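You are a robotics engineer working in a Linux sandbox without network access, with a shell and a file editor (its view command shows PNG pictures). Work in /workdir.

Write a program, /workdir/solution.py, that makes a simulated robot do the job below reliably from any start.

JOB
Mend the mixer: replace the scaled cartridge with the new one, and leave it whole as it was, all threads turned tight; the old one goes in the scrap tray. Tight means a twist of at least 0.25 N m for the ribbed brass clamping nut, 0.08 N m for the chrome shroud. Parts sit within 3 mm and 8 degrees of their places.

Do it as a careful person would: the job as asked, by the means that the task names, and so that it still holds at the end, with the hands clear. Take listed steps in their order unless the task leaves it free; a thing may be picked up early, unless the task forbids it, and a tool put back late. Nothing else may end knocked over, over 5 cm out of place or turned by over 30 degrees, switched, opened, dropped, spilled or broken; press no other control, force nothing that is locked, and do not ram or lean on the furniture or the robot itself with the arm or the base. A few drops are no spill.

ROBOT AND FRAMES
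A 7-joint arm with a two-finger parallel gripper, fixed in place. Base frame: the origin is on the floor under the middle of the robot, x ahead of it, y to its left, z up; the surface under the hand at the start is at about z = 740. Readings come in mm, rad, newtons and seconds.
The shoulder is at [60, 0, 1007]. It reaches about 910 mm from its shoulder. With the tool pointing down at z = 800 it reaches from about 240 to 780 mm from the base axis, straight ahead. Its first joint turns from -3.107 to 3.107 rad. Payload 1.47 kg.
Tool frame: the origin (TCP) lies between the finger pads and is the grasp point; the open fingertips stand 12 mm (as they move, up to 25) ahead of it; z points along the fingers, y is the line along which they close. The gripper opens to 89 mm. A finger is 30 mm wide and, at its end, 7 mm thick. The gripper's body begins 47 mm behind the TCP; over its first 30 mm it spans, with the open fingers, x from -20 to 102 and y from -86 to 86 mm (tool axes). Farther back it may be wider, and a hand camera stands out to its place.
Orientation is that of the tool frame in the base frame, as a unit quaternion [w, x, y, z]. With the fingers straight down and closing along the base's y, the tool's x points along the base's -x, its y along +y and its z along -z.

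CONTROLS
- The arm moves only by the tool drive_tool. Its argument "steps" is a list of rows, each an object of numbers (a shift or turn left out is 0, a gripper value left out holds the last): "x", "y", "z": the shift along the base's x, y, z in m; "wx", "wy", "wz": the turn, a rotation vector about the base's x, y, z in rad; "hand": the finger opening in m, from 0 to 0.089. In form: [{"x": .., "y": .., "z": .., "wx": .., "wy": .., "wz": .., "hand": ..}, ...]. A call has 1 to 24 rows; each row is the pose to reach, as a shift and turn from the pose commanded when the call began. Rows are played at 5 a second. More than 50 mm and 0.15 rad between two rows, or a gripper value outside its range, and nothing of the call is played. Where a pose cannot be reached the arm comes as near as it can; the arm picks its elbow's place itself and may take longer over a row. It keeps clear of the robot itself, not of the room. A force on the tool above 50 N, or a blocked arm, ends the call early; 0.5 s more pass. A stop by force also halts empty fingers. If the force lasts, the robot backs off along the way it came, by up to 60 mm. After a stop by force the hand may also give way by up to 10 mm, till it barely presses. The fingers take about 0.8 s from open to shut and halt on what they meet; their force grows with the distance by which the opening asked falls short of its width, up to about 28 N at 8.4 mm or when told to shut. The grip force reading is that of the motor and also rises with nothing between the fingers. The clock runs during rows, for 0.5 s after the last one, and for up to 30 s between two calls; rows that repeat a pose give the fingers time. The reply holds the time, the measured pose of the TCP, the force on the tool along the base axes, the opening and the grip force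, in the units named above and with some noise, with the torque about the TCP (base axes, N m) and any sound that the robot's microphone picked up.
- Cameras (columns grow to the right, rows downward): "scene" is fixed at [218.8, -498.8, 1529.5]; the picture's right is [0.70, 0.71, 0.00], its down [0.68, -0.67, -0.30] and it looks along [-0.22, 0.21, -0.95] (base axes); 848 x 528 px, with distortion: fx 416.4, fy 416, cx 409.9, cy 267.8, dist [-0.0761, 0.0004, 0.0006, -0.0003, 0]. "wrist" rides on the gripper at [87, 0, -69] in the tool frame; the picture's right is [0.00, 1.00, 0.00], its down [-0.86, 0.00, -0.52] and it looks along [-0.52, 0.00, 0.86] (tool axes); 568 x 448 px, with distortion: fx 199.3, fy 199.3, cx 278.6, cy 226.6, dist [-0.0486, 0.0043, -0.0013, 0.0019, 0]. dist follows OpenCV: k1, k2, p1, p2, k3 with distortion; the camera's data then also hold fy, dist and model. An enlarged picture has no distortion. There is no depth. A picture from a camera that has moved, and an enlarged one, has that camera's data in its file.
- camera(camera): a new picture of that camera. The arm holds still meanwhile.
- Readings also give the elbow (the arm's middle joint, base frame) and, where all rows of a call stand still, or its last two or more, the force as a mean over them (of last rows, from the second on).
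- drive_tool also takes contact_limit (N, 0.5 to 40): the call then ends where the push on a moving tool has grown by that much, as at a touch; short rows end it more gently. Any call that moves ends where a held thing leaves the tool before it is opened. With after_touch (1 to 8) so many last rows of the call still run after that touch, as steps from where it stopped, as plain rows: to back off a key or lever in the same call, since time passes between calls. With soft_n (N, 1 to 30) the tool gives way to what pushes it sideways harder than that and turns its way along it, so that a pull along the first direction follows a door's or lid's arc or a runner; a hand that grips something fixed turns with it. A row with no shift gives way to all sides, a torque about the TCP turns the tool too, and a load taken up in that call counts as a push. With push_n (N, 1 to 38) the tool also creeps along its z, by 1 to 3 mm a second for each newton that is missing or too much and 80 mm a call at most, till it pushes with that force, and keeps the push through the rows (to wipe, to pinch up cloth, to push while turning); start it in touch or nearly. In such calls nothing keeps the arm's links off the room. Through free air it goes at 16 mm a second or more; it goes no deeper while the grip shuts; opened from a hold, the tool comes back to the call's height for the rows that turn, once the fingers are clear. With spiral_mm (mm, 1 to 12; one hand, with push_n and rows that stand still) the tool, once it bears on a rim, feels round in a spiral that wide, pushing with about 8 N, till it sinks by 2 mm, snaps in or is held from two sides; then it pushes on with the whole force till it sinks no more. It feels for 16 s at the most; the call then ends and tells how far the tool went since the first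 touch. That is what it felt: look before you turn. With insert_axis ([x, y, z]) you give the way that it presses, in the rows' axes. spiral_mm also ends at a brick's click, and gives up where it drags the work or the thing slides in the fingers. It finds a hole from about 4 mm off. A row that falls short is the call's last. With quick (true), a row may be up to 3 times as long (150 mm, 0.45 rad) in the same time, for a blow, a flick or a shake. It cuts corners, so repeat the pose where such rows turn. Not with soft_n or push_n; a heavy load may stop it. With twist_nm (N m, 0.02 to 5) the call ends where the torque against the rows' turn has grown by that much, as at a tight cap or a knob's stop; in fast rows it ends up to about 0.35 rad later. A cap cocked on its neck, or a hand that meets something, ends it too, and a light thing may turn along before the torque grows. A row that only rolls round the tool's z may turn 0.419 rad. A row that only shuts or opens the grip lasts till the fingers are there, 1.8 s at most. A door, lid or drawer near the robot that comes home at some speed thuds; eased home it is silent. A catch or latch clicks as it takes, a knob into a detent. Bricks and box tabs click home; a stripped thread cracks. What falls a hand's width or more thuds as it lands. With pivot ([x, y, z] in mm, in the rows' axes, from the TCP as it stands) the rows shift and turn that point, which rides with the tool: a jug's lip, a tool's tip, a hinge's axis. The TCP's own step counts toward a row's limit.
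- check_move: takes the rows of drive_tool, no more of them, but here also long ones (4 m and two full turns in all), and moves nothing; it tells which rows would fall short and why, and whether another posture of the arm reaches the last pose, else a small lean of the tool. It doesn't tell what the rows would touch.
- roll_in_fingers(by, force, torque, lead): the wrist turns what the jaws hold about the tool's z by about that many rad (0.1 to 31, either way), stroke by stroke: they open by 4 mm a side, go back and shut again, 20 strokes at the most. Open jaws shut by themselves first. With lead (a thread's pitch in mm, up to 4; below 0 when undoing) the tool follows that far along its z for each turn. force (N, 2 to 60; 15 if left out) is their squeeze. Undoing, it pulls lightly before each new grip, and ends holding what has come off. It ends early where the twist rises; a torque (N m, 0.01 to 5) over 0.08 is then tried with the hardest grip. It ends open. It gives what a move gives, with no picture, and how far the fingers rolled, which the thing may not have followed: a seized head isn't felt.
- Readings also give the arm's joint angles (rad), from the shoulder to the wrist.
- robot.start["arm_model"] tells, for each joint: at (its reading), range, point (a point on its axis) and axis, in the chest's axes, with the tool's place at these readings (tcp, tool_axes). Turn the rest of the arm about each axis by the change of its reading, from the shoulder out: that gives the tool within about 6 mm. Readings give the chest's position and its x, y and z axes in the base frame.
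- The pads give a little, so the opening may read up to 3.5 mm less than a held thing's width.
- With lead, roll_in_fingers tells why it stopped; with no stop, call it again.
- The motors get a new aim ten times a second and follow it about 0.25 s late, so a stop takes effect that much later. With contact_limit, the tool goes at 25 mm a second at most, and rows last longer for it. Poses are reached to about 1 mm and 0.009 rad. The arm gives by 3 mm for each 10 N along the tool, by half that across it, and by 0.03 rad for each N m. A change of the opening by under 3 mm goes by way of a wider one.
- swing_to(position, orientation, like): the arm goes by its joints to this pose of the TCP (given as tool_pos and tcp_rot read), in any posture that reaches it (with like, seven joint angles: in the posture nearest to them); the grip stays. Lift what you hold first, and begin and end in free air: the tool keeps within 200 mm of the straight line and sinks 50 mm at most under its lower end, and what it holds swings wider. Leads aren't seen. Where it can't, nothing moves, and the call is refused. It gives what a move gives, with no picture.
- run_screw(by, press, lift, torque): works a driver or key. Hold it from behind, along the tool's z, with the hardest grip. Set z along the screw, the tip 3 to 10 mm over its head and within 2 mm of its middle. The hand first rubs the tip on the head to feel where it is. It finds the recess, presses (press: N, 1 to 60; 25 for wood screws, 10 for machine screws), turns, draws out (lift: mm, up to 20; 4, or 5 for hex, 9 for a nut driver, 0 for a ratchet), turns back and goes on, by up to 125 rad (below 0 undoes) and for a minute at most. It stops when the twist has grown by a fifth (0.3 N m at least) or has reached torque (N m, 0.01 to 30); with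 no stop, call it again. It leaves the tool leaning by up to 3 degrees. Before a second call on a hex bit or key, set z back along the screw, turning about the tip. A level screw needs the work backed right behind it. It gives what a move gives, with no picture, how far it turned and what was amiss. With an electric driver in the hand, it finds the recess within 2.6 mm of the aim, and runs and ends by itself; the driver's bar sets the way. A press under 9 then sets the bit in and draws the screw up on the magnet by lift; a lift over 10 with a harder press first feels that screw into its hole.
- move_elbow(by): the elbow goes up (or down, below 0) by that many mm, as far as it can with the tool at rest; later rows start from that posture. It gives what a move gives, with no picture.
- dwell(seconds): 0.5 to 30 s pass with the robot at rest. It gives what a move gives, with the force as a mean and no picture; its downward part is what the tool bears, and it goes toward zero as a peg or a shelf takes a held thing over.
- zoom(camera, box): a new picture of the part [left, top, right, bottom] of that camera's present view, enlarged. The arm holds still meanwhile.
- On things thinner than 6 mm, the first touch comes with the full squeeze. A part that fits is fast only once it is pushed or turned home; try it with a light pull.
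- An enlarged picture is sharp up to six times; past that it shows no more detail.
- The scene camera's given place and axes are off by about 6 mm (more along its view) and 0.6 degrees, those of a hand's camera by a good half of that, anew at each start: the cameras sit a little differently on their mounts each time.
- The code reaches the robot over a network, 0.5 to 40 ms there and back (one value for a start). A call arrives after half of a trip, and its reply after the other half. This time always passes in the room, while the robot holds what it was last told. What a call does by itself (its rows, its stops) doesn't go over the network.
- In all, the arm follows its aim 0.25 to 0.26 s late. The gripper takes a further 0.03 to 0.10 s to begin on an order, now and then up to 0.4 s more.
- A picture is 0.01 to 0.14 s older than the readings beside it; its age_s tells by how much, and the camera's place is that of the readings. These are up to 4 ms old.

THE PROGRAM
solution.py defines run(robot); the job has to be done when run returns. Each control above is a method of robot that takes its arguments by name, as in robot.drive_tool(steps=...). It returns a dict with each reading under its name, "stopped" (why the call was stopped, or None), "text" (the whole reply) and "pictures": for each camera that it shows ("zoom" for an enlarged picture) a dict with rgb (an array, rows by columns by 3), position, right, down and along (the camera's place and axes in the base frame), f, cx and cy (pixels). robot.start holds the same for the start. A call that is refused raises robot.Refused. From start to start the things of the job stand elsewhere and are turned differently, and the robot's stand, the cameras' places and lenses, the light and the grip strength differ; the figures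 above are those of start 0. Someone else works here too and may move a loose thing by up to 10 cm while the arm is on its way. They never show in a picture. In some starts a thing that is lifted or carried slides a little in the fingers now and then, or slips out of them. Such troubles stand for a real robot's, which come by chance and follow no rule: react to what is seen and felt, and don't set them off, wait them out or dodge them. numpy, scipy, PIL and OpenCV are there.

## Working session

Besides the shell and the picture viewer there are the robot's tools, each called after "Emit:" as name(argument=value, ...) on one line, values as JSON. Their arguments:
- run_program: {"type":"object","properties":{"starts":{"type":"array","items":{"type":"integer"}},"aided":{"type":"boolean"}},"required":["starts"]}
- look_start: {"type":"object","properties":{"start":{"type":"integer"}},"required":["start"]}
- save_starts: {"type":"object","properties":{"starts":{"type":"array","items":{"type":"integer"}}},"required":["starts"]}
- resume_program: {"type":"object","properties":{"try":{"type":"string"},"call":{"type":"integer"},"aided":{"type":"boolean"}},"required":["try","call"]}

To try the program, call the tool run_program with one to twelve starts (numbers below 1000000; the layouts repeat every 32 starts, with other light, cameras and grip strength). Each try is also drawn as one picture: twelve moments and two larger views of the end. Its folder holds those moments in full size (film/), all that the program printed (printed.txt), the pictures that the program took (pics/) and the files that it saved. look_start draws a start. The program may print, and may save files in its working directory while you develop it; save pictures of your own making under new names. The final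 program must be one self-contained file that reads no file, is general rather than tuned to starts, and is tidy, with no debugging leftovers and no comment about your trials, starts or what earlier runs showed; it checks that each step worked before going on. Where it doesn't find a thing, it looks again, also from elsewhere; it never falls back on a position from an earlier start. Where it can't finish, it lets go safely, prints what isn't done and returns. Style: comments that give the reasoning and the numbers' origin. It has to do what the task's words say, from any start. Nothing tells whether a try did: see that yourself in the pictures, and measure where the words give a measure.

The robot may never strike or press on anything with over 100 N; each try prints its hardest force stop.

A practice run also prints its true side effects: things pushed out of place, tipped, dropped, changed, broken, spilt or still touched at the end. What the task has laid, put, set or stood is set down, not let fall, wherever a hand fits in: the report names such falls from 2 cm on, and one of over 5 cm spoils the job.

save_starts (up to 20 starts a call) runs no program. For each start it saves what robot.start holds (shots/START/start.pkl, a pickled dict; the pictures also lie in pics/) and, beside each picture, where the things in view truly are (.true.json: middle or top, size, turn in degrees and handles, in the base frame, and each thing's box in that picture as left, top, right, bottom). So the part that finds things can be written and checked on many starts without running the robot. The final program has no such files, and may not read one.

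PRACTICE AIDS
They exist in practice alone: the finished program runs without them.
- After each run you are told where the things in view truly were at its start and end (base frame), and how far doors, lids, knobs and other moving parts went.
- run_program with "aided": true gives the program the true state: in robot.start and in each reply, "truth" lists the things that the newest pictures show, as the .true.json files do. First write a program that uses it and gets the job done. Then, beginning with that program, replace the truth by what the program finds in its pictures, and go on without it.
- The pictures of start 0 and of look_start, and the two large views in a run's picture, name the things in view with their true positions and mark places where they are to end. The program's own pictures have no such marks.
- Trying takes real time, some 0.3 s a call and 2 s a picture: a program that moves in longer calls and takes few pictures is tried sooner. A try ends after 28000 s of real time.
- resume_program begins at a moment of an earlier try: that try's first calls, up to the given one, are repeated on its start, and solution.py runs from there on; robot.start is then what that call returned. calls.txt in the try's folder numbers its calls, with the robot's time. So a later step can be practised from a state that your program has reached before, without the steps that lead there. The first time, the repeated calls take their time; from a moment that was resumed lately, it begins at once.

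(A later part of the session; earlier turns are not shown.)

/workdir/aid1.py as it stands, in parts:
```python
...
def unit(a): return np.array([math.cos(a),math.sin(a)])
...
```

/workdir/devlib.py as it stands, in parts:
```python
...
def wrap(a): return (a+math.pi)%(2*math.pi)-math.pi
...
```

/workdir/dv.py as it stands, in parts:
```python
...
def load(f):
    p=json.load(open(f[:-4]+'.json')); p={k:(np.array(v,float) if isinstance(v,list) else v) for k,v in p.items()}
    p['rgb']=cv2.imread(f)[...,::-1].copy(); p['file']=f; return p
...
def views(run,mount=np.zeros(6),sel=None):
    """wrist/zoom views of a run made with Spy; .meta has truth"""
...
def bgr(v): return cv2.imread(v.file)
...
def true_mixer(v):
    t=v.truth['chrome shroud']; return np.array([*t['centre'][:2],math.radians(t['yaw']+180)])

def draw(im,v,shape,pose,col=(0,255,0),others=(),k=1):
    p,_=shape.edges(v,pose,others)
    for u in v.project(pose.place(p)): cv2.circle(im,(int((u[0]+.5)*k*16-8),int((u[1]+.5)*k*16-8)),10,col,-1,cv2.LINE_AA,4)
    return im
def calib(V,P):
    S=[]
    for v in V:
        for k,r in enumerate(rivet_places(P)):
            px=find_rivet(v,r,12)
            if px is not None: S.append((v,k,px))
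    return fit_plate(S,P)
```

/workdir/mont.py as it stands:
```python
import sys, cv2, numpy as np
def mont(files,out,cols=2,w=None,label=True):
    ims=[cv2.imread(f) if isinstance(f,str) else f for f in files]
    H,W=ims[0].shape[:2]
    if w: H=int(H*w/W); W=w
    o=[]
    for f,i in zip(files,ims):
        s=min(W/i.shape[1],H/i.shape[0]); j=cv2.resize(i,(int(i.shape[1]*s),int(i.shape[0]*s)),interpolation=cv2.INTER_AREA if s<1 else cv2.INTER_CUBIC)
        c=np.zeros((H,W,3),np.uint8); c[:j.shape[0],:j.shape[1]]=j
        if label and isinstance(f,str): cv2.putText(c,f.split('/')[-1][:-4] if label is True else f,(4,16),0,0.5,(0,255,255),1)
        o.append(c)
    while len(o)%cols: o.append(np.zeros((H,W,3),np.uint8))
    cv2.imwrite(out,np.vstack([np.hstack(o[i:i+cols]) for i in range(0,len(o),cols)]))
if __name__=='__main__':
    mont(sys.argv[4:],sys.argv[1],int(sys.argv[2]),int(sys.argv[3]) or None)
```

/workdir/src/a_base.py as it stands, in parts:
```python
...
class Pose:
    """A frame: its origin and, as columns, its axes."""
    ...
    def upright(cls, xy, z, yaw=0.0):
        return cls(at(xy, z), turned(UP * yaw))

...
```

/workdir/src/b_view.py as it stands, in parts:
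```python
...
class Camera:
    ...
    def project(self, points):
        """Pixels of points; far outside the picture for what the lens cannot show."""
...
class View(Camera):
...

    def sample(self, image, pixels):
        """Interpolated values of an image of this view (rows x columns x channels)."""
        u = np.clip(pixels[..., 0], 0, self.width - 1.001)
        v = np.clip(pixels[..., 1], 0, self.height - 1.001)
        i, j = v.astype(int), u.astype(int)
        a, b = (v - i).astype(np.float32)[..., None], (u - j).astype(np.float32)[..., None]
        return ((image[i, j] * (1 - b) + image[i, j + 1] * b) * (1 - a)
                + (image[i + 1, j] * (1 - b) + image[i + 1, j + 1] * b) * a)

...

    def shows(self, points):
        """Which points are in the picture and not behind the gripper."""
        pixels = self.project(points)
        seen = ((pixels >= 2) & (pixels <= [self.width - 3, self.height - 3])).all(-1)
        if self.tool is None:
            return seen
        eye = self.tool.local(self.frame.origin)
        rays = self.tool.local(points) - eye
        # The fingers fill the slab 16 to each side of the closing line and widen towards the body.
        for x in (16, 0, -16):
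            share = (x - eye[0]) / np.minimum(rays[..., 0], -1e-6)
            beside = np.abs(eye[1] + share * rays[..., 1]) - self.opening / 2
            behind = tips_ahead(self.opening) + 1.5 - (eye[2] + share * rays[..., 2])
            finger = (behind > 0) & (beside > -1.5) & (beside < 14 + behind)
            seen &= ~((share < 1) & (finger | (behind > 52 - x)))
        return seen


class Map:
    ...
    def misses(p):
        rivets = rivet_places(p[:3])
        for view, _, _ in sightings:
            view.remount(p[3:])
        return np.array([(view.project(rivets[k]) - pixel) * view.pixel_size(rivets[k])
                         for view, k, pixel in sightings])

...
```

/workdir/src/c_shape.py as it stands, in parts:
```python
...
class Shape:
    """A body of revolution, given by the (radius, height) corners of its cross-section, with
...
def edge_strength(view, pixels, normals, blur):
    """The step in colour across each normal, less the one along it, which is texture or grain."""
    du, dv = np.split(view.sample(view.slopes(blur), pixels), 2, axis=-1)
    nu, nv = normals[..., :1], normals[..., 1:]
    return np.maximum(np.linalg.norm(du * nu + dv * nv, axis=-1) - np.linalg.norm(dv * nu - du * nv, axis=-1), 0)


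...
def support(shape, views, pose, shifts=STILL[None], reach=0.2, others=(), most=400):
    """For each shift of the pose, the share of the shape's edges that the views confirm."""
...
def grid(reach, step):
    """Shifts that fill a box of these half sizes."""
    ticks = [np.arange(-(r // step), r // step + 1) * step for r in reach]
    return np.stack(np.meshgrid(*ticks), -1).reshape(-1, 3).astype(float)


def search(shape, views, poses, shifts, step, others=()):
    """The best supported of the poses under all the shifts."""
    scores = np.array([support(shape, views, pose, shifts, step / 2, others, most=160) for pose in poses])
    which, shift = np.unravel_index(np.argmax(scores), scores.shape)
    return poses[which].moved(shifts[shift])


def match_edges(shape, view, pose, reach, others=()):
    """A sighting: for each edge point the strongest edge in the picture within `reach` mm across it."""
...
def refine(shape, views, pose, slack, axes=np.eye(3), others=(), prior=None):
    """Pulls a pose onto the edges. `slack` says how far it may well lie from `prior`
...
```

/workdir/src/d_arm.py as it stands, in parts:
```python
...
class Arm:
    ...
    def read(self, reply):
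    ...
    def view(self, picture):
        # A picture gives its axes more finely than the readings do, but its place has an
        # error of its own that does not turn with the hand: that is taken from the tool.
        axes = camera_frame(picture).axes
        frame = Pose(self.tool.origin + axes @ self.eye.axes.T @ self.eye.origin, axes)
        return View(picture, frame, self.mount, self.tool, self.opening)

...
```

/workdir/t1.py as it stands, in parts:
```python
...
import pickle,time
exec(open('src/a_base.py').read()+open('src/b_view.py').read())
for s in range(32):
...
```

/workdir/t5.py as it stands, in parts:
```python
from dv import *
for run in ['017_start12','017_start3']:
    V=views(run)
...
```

View /workdir/v/017_start12_a.png

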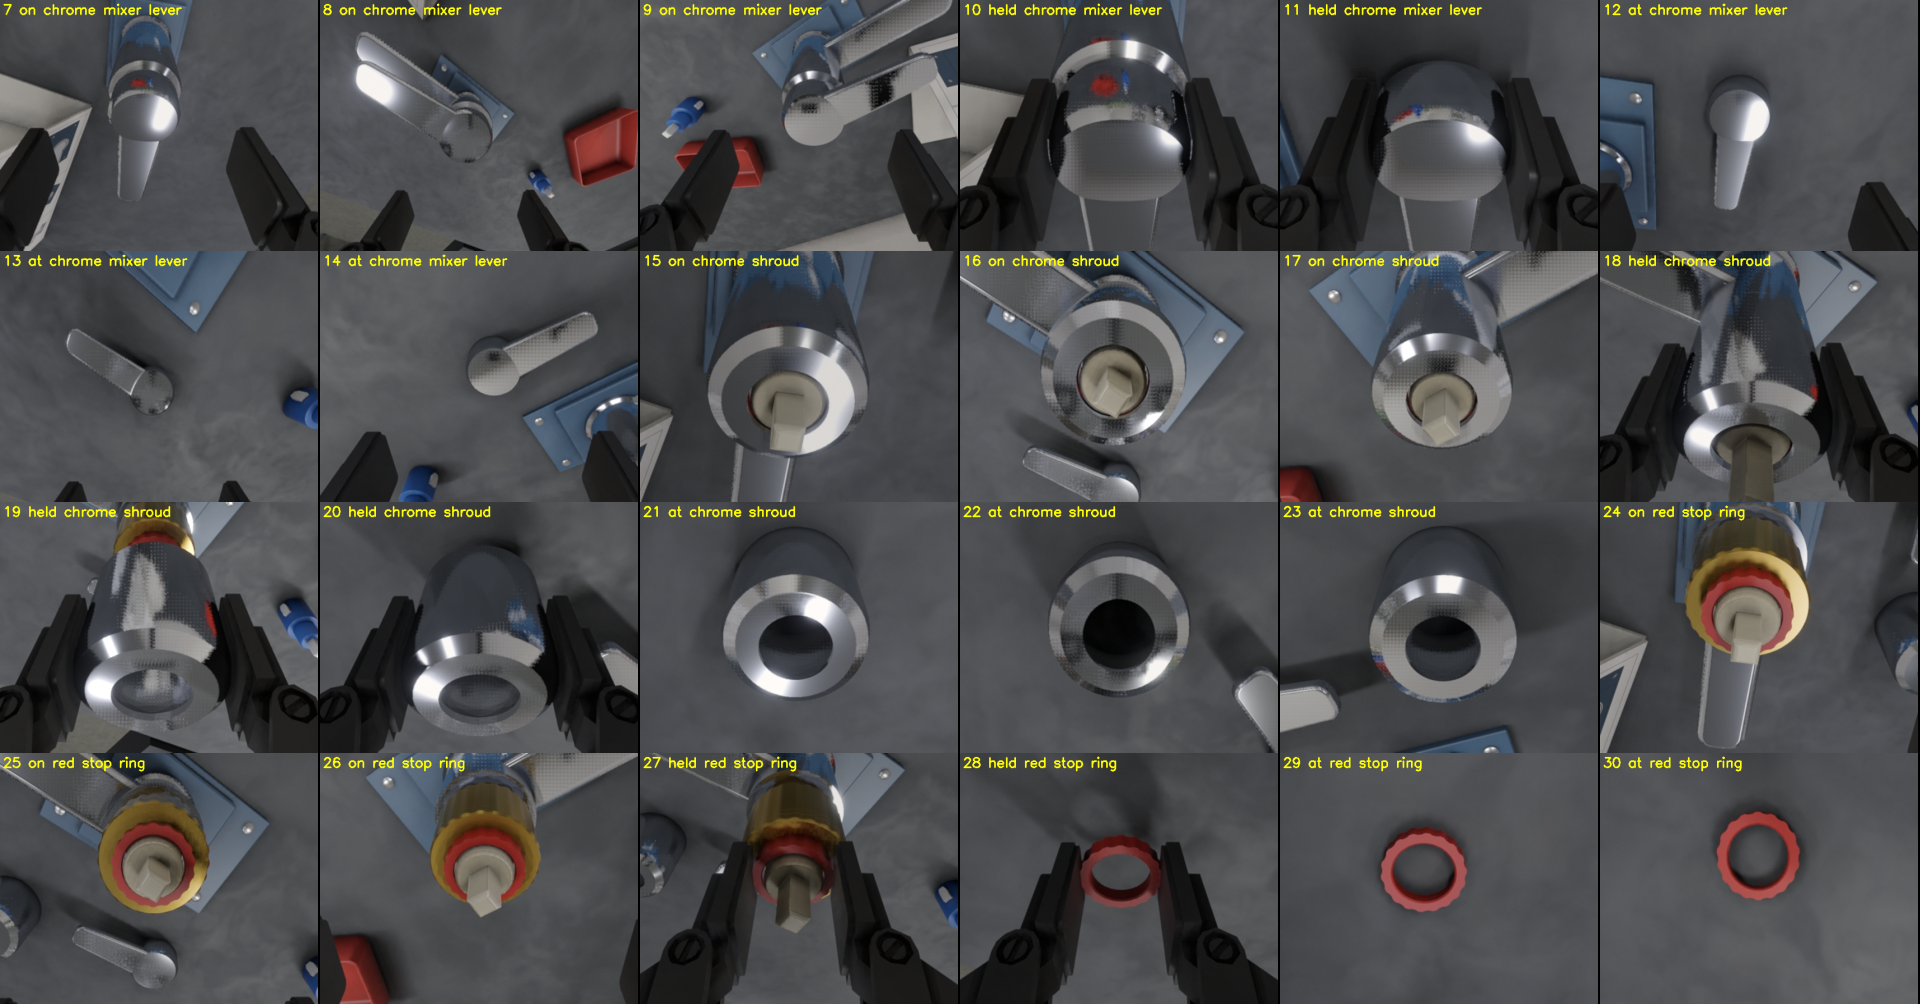

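View /workdir/v/017_start12_b.png

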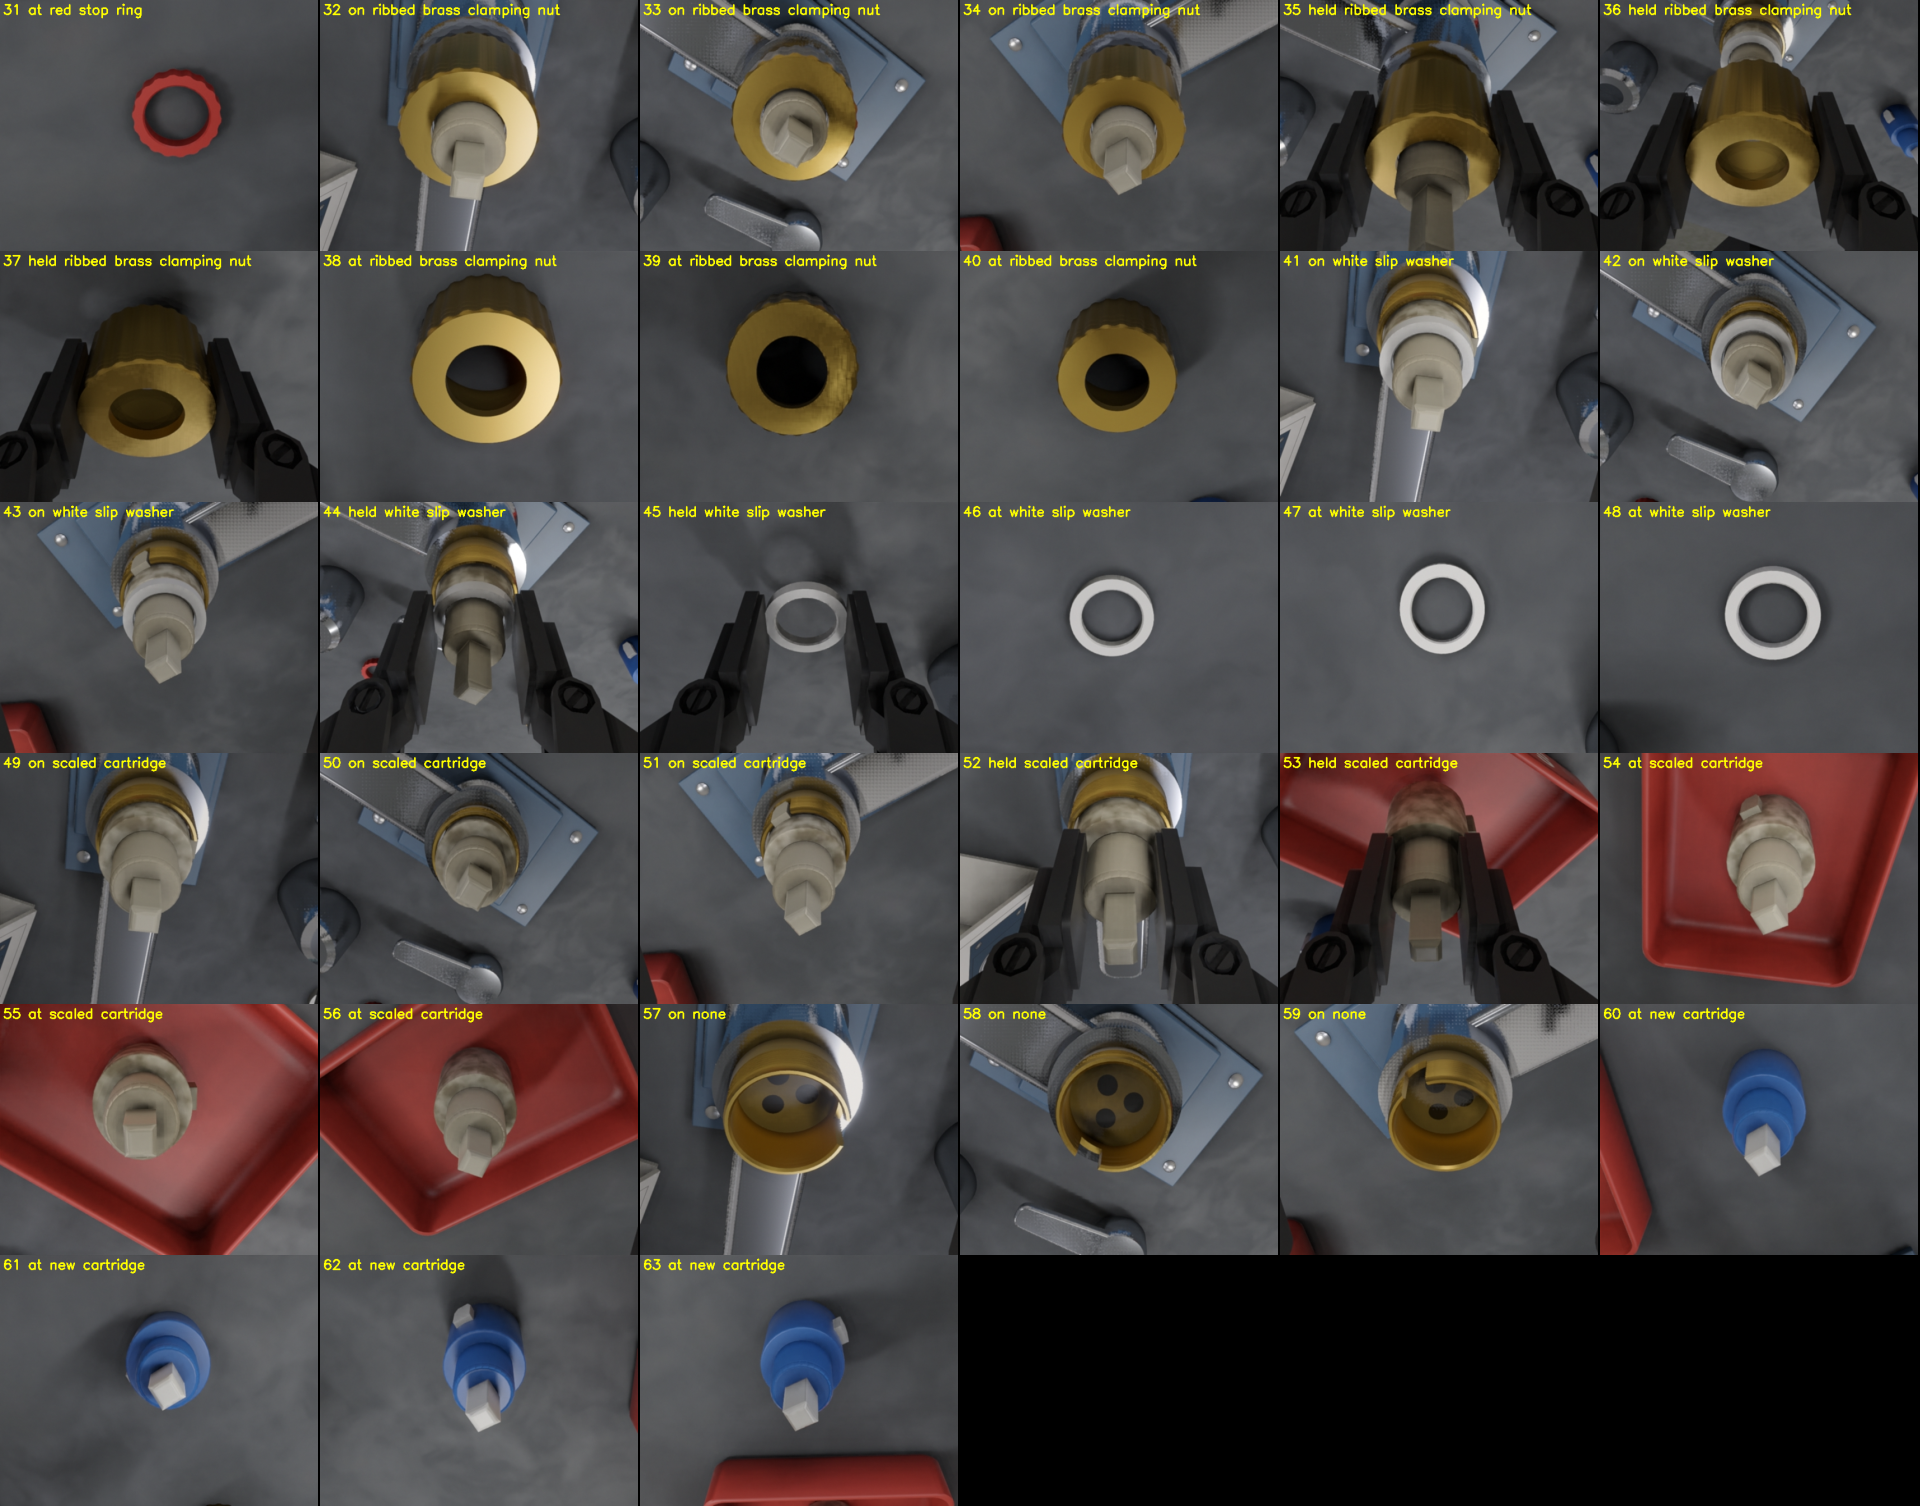

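```bash
cd /workdir; cat > t6.py <<'E'
from dv import *
import pickle
CAL={}
for run in ['017_start12','017_start3']:
    V=views(run,sel=lambda i,f,m:m['tag']=='cal')
    P,mount,res=calib(V,true_mixer(V[0])); print(run,P,true_mixer(V[0]),mount*[1,1,1,1e3,1e3,1e3],res.round(2))
    CAL[run]=(P,mount)
pickle.dump(CAL,open('data/cal17.pkl','wb'))
ims=[]
for tag,z0,z1 in [('on chrome mixer lever',865,915),('on chrome shroud',850,900),('on red stop ring',845,895),('on ribbed brass clamping nut',825,875),('on white slip washer',830,880),('on scaled cartridge',830,880),('on none',805,855)]:
    rs=np.arange(5,32,.1); zs=np.arange(z0,z1,.1); H=np.zeros((len(zs),len(rs)))
    ang=np.linspace(0,2*np.pi,120,endpoint=False)
    for run in CAL:
        P,mount=CAL[run]
        for v in views(run,mount,sel=lambda i,f,m:m['tag']==tag):
            for j,r in enumerate(rs):
                pts=np.stack(np.broadcast_arrays(P[0]+r*np.cos(ang),P[1]+r*np.sin(ang),zs[:,None]),-1)
                px=v.project(pts); al=np.roll(px,-1,1)-np.roll(px,1,1); n=al[...,::-1]*[1,-1]; n/=np.linalg.norm(n,axis=-1,keepdims=True)+1e-9
                s=edge_strength(v,px,n,1.0); H[:,j]+=(s/(s+.25)).mean(1)
    H/=6
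    pk=(H==ndimage.maximum_filter(H,(25,9)))
    L=sorted([(H[i,j],rs[j],zs[i]) for i,j in np.argwhere(pk)],reverse=True)[:9]
    print(tag,' '.join(f'({r:.1f},{z:.1f}):{h:.2f}' for h,r,z in L))
    im=cv2.applyColorMap((np.clip(H[::-1]/H.max(),0,1)*255).astype(np.uint8),cv2.COLORMAP_INFERNO); cv2.putText(im,tag[3:15],(5,20),0,.6,(255,255,255)); ims.append(im)
cv2.imwrite('v/a.png',np.hstack(ims))
E
time python3 t6.py
```

```text
017_start12 [ 400.29 -515.17    6.29] [ 400.   -515.      6.28] [ 0.26  2.97  4.88 -6.45  0.14  3.25] [0.02 0.12 0.09 0.06 0.03 0.05 0.23 0.07 0.16 0.19 0.09 0.15 0.03 0.16]
017_start3 [564.74 400.42   1.57] [565.   400.     1.57] [ 0.97 -2.65  0.37 -4.59  3.14 -1.69] [0.54 0.87 0.18 0.05 0.12 0.19 0.15 0.33 0.17 0.08 0.14 0.21 0.04 0.16 0.18 0.28]
on chrome mixer lever (20.4,899.8):0.43 (25.8,870.6):0.33 (22.8,878.8):0.30 (26.4,886.9):0.23 (28.4,877.5):0.23 (29.9,880.4):0.21 (28.1,890.0):0.20 (27.2,865.4):0.20 (17.4,866.8):0.19
on chrome shroud (11.7,873.5):0.60 (21.1,874.4):0.44 (25.8,870.5):0.42 (9.1,880.8):0.28 (15.2,881.3):0.24 (13.9,883.1):0.24 (6.2,891.6):0.24 (15.9,864.6):0.22 (5.1,892.8):0.22
on red stop ring (12.8,870.5):0.59 (23.4,862.6):0.55 (16.9,869.7):0.45 (14.6,874.7):0.35 (17.3,864.3):0.34 (16.3,861.5):0.34 (21.6,866.0):0.30 (18.6,862.5):0.28 (14.7,865.5):0.28
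on ribbed brass clamping nut (23.6,862.1):0.50 (12.9,864.5):0.41 (11.4,861.6):0.34 (12.2,872.3):0.34 (11.4,874.1):0.33 (24.0,830.6):0.23 (27.5,825.0):0.22 (23.9,827.8):0.22 (26.9,825.0):0.22
on white slip washer (13.2,860.1):0.39 (18.4,843.7):0.38 (18.1,857.2):0.38 (12.3,858.3):0.36 (20.9,830.0):0.35 (20.4,840.8):0.35 (17.3,859.4):0.34 (18.9,854.4):0.34 (15.0,865.4):0.33
on scaled cartridge (19.0,845.7):0.39 (20.3,840.7):0.37 (20.9,830.0):0.35 (17.9,852.2):0.33 (18.9,836.9):0.32 (11.5,873.3):0.31 (16.9,840.4):0.31 (16.9,831.6):0.28 (23.4,831.1):0.26
on none (18.3,840.8):0.55 (19.7,842.2):0.54 (19.9,817.9):0.49 (27.2,820.0):0.37 (21.6,833.7):0.35 (23.4,834.3):0.34 (21.4,830.6):0.33 (17.1,836.6):0.33 (22.4,832.5):0.32
real	4m18.314s
user	4m17.816s
sys	0m0.400s
```

View /workdir/v/a.png

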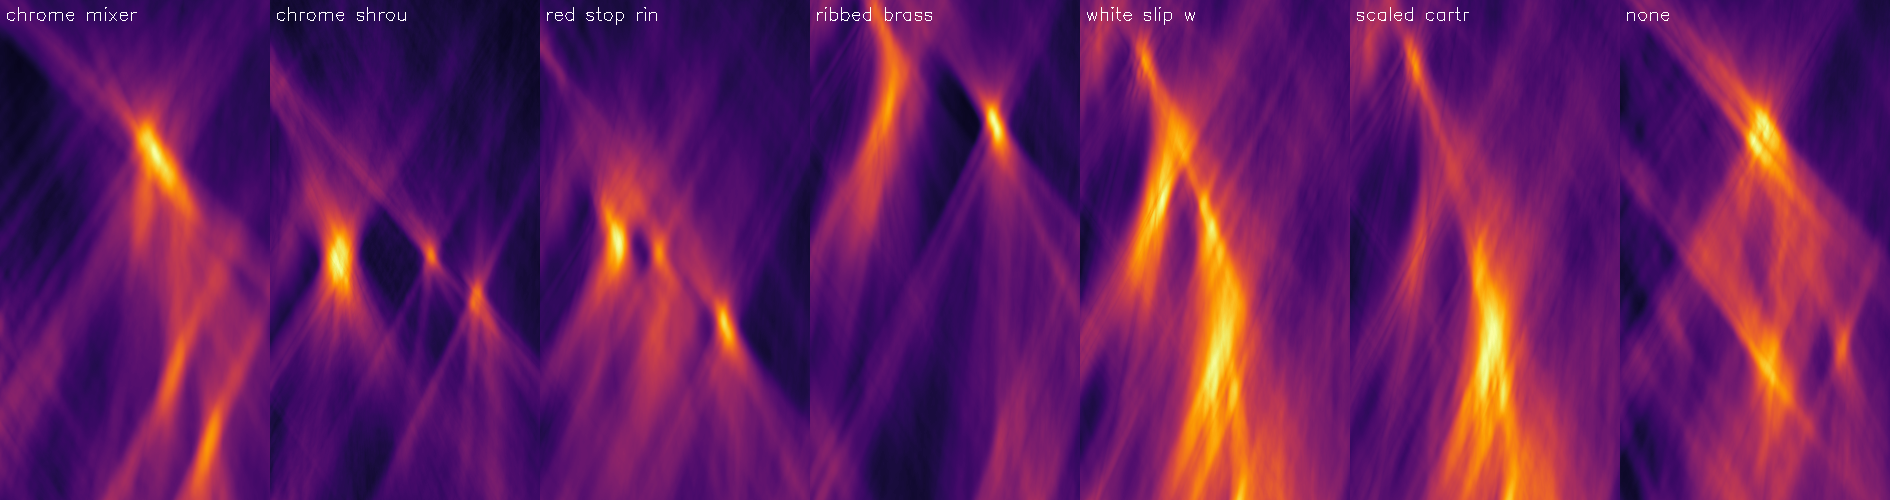

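```bash
cd /workdir; python3 - <<'E'
import re
s=open('src/b_view.py').read()
old=s[s.index('    def sample(self, image, pixels):'):s.index('    def shows(self, points):')]
new='''    @staticmethod
    def sample(image, pixels):
        """Interpolated values of a three-channel image of this view."""
        rows = pixels.reshape(-1, pixels.shape[-2], 2).astype(np.float32)
        values = cv2.remap(image, rows, None, cv2.INTER_LINEAR, borderMode=cv2.BORDER_REPLICATE) if rows.size else rows
        return values.reshape(*pixels.shape[:-1], 3)

    def slopes(self, blur):
        """Colour gradients along columns and rows, scaled so that an edge reads as its step."""
        if blur not in self._slopes:
            soft = cv2.GaussianBlur(self.log, (0, 0), blur) * np.float32(math.sqrt(2 * math.pi * (blur ** 2 + 1)))
            self._slopes[blur] = np.gradient(soft, axis=1), np.gradient(soft, axis=0)
        return self._slopes[blur]

'''
open('src/b_view.py','w').write(s.replace(old,new))
s=open('src/c_shape.py').read()
s=s.replace("du, dv = np.split(view.sample(view.slopes(blur), pixels), 2, axis=-1)","du, dv = (view.sample(slope, pixels) for slope in view.slopes(blur))")
open('src/c_shape.py','w').write(s)
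E
cat > t7.py <<'E'
from dv import *
import pickle
CAL=pickle.load(open('data/cal17.pkl','rb'))
S={'chrome shroud':(Shape([(24,0),(26,0),(26,50),(21.1,54),(13,54),(13,51),(24,49)]),820.5),
'red stop ring':(Shape([(12.7,0),(17,0),(17,7),(12.7,7)]),863),
'ribbed brass clamping nut':(Shape([(21,0),(23.5,0),(23.5,32.5),(13,32.5),(13,29),(21,29)]),830),
'white slip washer':(Shape([(13,0),(17,0),(17,5),(13,5)]),854),
'new cartridge':(Shape([(0,0),(17.5,0),(17.5,33.5),(12,34),(12,53.5),(0,54)],[[(-5,-5,54),(5,5,72)],[(17,-4.5,12),(20.5,4.5,22)]]),820),
'chrome mixer lever':(Shape([(0,0),(21.5,0),(20.4,25),(0,25)]),875)}
S['scaled cartridge']=S['new cartridge']
def circles(shape,sets):
    for r,z in shape.section:
        if r==0: continue
        G=[]
        for V,pose in sets:
            for v in V:
                s=match_edges(shape,v,pose,1.0); m=(np.abs(np.hypot(*s[1][:,:2].T)-r)<1e-6)&(np.abs(s[1][:,2]-z)<1e-6)
                if m.any(): G.append((pose,v,*[a[m] for a in s[1:]]))
        if not G: print('  ',r,z,'hidden'); continue
        def f(p): return np.concatenate([misses([(v,pt*[1+p[0]/r,1+p[0]/r,1]+[0,0,p[1]],px,n,w)],pose) for pose,v,pt,px,n,w in G])
        o=optimize.least_squares(f,[0,0],loss='cauchy',f_scale=.15); w=np.concatenate([g[-1] for g in G])
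        sig=np.sqrt(np.diag(np.linalg.pinv(o.jac.T@o.jac)))*.5
        print(f'   ({r},{z}) -> ({r+o.x[0]:.2f},{z+o.x[1]:.2f}) +-{sig} n={len(w)} w={w.mean():.2f} mad={np.median(np.abs(o.fun)/np.maximum(w,.01)):.2f}')
if __name__=='__main__':
  for n in sys.argv[1:]:
    n=[k for k in S if n in k][0]; shape,foot=S[n]; ims=[]; sets={'on':[],'at':[]}
    for run,(P,mount) in CAL.items():
        for w in ('on','at'):
            V=views(run,mount,sel=lambda i,f,m:m['tag']==w+' '+n)
            if not V: continue
            t=V[0].truth[n]; yaw=math.radians(t['yaw']-90) if 'cart' in n else math.radians(t['yaw']+180)
            if w=='on': p0=Pose.upright(P[:2],foot,yaw)
            else: p0=Pose.upright(np.array(t['centre'][:2])-(29*unit(yaw) if 'lever' in n else 1.5*unit(yaw) if 'cart' in n else 0),740+4*('scaled' in n),yaw)
            p=search(shape,V,[p0],grid([3,3,0],.5),.5)
            p=refine(shape,V,p,[3,3,0,0,0,.1*('cart' in n)]); print(n,run,w,p.origin-p0.origin,math.degrees(wrap(p.yaw-p0.yaw)),support(shape,V,p),'free z',refine(shape,V,p,[3,3,3,0,0,0]).origin-p.origin)
            sets[w].append((V,p)); ims+=[draw(bgr(v),v,shape,p) for v in V[:3]]
    for w in sets:
        if sets[w]: print(w); circles(shape,sets[w])
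    mont(ims,f'v/{n.split()[-1]}.png',3,568)
E
time python3 t7.py shroud ring nut washer new lever
```

```text
chrome shroud 017_start12 on [-0.    0.14  0.  ] 0.0 [0.54] free z [ 0.16 -0.09 -0.23]
chrome shroud 017_start12 at [ 0.34 -0.55  0.  ] 0.0 [0.5] free z [-0.32  0.19  0.57]
chrome shroud 017_start3 on [ 0.61 -0.45  0.  ] 0.0 [0.4] free z [-0.13  0.53 -0.62]
chrome shroud 017_start3 at [0.25 0.3  0.  ] 0.0 [0.49] free z [-0.04  0.04 -0.07]
on
   (24.0,0.0) -> (24.10,-0.45) +-[0.51 1.06] n=184 w=0.37 mad=0.19
   (26.0,0.0) -> (26.20,0.46) +-[0.2  1.15] n=260 w=0.50 mad=0.30
   (26.0,50.0) -> (25.74,50.18) +-[0.06 0.13] n=648 w=0.82 mad=0.20
   (21.1,54.0) -> (21.03,53.99) +-[0.05 0.1 ] n=528 w=0.81 mad=0.15
   (13.0,54.0) -> (12.88,54.15) +-[0.08 0.2 ] n=324 w=0.80 mad=0.20
   (13.0,51.0) -> (12.96,51.30) +-[0.16 0.43] n=233 w=0.78 mad=0.22
   24.0 49.0 hidden
at
   (24.0,0.0) -> (22.87,3.22) +-[0.52 1.13] n=223 w=0.51 mad=0.31
   (26.0,0.0) -> (26.28,0.14) +-[0.15 0.67] n=261 w=0.83 mad=0.15
   (26.0,50.0) -> (25.76,50.41) +-[0.05 0.11] n=648 w=0.82 mad=0.19
   (21.1,54.0) -> (21.10,54.08) +-[0.06 0.12] n=528 w=0.81 mad=0.17
   (13.0,54.0) -> (12.94,54.39) +-[0.06 0.13] n=324 w=0.89 mad=0.17
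   (13.0,51.0) -> (12.97,51.91) +-[0.14 0.4 ] n=242 w=0.66 mad=0.28
   24.0 49.0 hidden
red stop ring 017_start12 on [0.02 0.01 0.  ] 0.0 [0.67] free z [ 0.01  0.02 -0.01]
red stop ring 017_start12 at [ 0.31 -0.52  0.  ] 0.0 [0.9] free z [-0.01  0.    0.24]
red stop ring 017_start3 on [0.09 0.   0.  ] 0.0 [0.6] free z [-0.01 -0.01  0.07]
red stop ring 017_start3 at [0.06 0.21 0.  ] 0.0 [0.88] free z [ 0.06  0.04 -0.37]
on
   (12.7,0.0) -> (12.66,0.64) +-[0.21 0.99] n=187 w=0.45 mad=0.28
   (17.0,0.0) -> (17.00,0.16) +-[0.14 0.46] n=201 w=0.92 mad=0.27
   (17.0,7.0) -> (16.95,6.87) +-[0.07 0.18] n=426 w=0.86 mad=0.26
   (12.7,7.0) -> (12.79,7.32) +-[0.09 0.24] n=318 w=0.86 mad=0.20
at
   (12.7,0.0) -> (12.57,0.76) +-[0.13 0.35] n=208 w=0.98 mad=0.18
   (17.0,0.0) -> (16.94,1.14) +-[0.16 0.67] n=199 w=0.96 mad=0.25
   (17.0,7.0) -> (16.91,7.06) +-[0.07 0.24] n=426 w=0.97 mad=0.24
   (12.7,7.0) -> (12.61,6.55) +-[0.05 0.18] n=318 w=0.98 mad=0.14
ribbed brass clamping nut 017_start12 on [0.08 0.2  0.  ] 0.0 [0.54] free z [-0.28 -0.24  0.35]
ribbed brass clamping nut 017_start12 at [-0.04 -0.21  0.  ] 0.0 [0.71] free z [-0.15 -0.12  0.28]
ribbed brass clamping nut 017_start3 on [0.03 0.23 0.  ] 0.0 [0.51] free z [-0.05 -0.02 -0.82]
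ribbed brass clamping nut 017_start3 at [0.06 0.5  0.  ] 0.0 [0.74] free z [ 0.03 -0.07  0.23]
on
   (21.0,0.0) -> (21.40,-1.09) +-[1.29 2.56] n=147 w=0.19 mad=0.12
   (23.5,0.0) -> (23.60,-0.37) +-[0.12 0.56] n=248 w=0.85 mad=0.23
   (23.5,32.5) -> (23.43,32.54) +-[0.06 0.17] n=588 w=0.90 mad=0.23
   (13.0,32.5) -> (12.95,33.07) +-[0.09 0.32] n=324 w=0.64 mad=0.27
   (13.0,29.0) -> (13.01,29.88) +-[0.16 0.79] n=231 w=0.45 mad=0.22
   21.0 29.0 hidden
at
   (21.0,0.0) -> (20.82,1.79) +-[0.43 0.88] n=204 w=0.61 mad=0.19
   (23.5,0.0) -> (23.67,0.15) +-[0.12 0.63] n=249 w=0.94 mad=0.24
   (23.5,32.5) -> (23.31,32.92) +-[0.06 0.15] n=588 w=0.97 mad=0.17
   (13.0,32.5) -> (12.69,33.17) +-[0.06 0.16] n=324 w=0.94 mad=0.21
   (13.0,29.0) -> (12.82,29.23) +-[0.14 0.36] n=238 w=0.86 mad=0.18
   21.0 29.0 hidden
white slip washer 017_start12 on [-0.   -0.23  0.  ] 0.0 [0.52] free z [-0.01  0.15  0.26]
white slip washer 017_start12 at [ 0.37 -0.05  0.  ] 0.0 [0.84] free z [-0.06  0.08  0.42]
white slip washer 017_start3 on [ 0.38 -0.83  0.  ] 0.0 [0.42] free z [ 0.53 -0.   -0.75]
white slip washer 017_start3 at [ 0.22 -0.01  0.  ] 0.0 [0.84] free z [ 0.   -0.01 -0.07]
on
   (13.0,0.0) -> (12.74,1.20) +-[0.19 0.98] n=206 w=0.44 mad=0.21
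   (17.0,0.0) -> (17.12,0.14) +-[0.16 0.47] n=202 w=0.86 mad=0.16
   (17.0,5.0) -> (17.27,5.44) +-[0.07 0.22] n=426 w=0.69 mad=0.23
   (13.0,5.0) -> (13.01,5.27) +-[0.1  0.31] n=324 w=0.66 mad=0.20
at
   (13.0,0.0) -> (12.66,0.95) +-[0.17 0.5 ] n=229 w=0.86 mad=0.20
   (17.0,0.0) -> (17.01,-0.09) +-[0.12 0.57] n=204 w=0.95 mad=0.14
   (17.0,5.0) -> (17.31,5.56) +-[0.07 0.22] n=426 w=0.97 mad=0.21
   (13.0,5.0) -> (12.50,4.99) +-[0.07 0.23] n=324 w=0.91 mad=0.17
new cartridge 017_start12 at [0.61 0.2  0.  ] 1.8965291817342984 [0.62] free z [0.23 0.16 1.25]
new cartridge 017_start3 at [ 0.6  -0.79  0.  ] 1.0837680252433983 [0.57] free z [ 0.08 -0.    0.44]
at
   (17.5,0.0) -> (17.37,1.17) +-[0.14 0.6 ] n=256 w=0.89 mad=0.18
   (17.5,33.5) -> (17.52,33.79) +-[0.06 0.21] n=440 w=0.91 mad=0.17
   (12.0,34.0) -> (11.83,33.49) +-[0.15 0.5 ] n=202 w=0.92 mad=0.22
   (12.0,53.5) -> (11.81,53.58) +-[0.09 0.28] n=341 w=0.74 mad=0.24
chrome mixer lever 017_start12 on [-0.54 -0.02  0.  ] 0.0 [0.62] free z [-0.14 -0.38 -0.77]
chrome mixer lever 017_start12 at [-0.17  0.4   0.  ] 0.0 [0.58] free z [ 0.17 -1.11 -1.81]
chrome mixer lever 017_start3 on [ 0.23 -0.22  0.  ] 0.0 [0.53] free z [-0.22 -0.72 -0.6 ]
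chrome mixer lever 017_start3 at [-0.29  0.66  0.  ] 0.0 [0.55] free z [-0.1  -0.63 -1.23]
on
   (21.5,0.0) -> (21.78,1.34) +-[0.14 0.54] n=245 w=0.72 mad=0.22
   (20.4,25.0) -> (20.36,24.80) +-[0.08 0.16] n=510 w=0.68 mad=0.22
at
   (21.5,0.0) -> (21.80,0.61) +-[0.17 0.78] n=252 w=0.70 mad=0.24
   (20.4,25.0) -> (20.41,24.93) +-[0.08 0.26] n=510 w=0.69 mad=0.23
real	0m16.153s
user	0m15.693s
sys	0m0.620s
```

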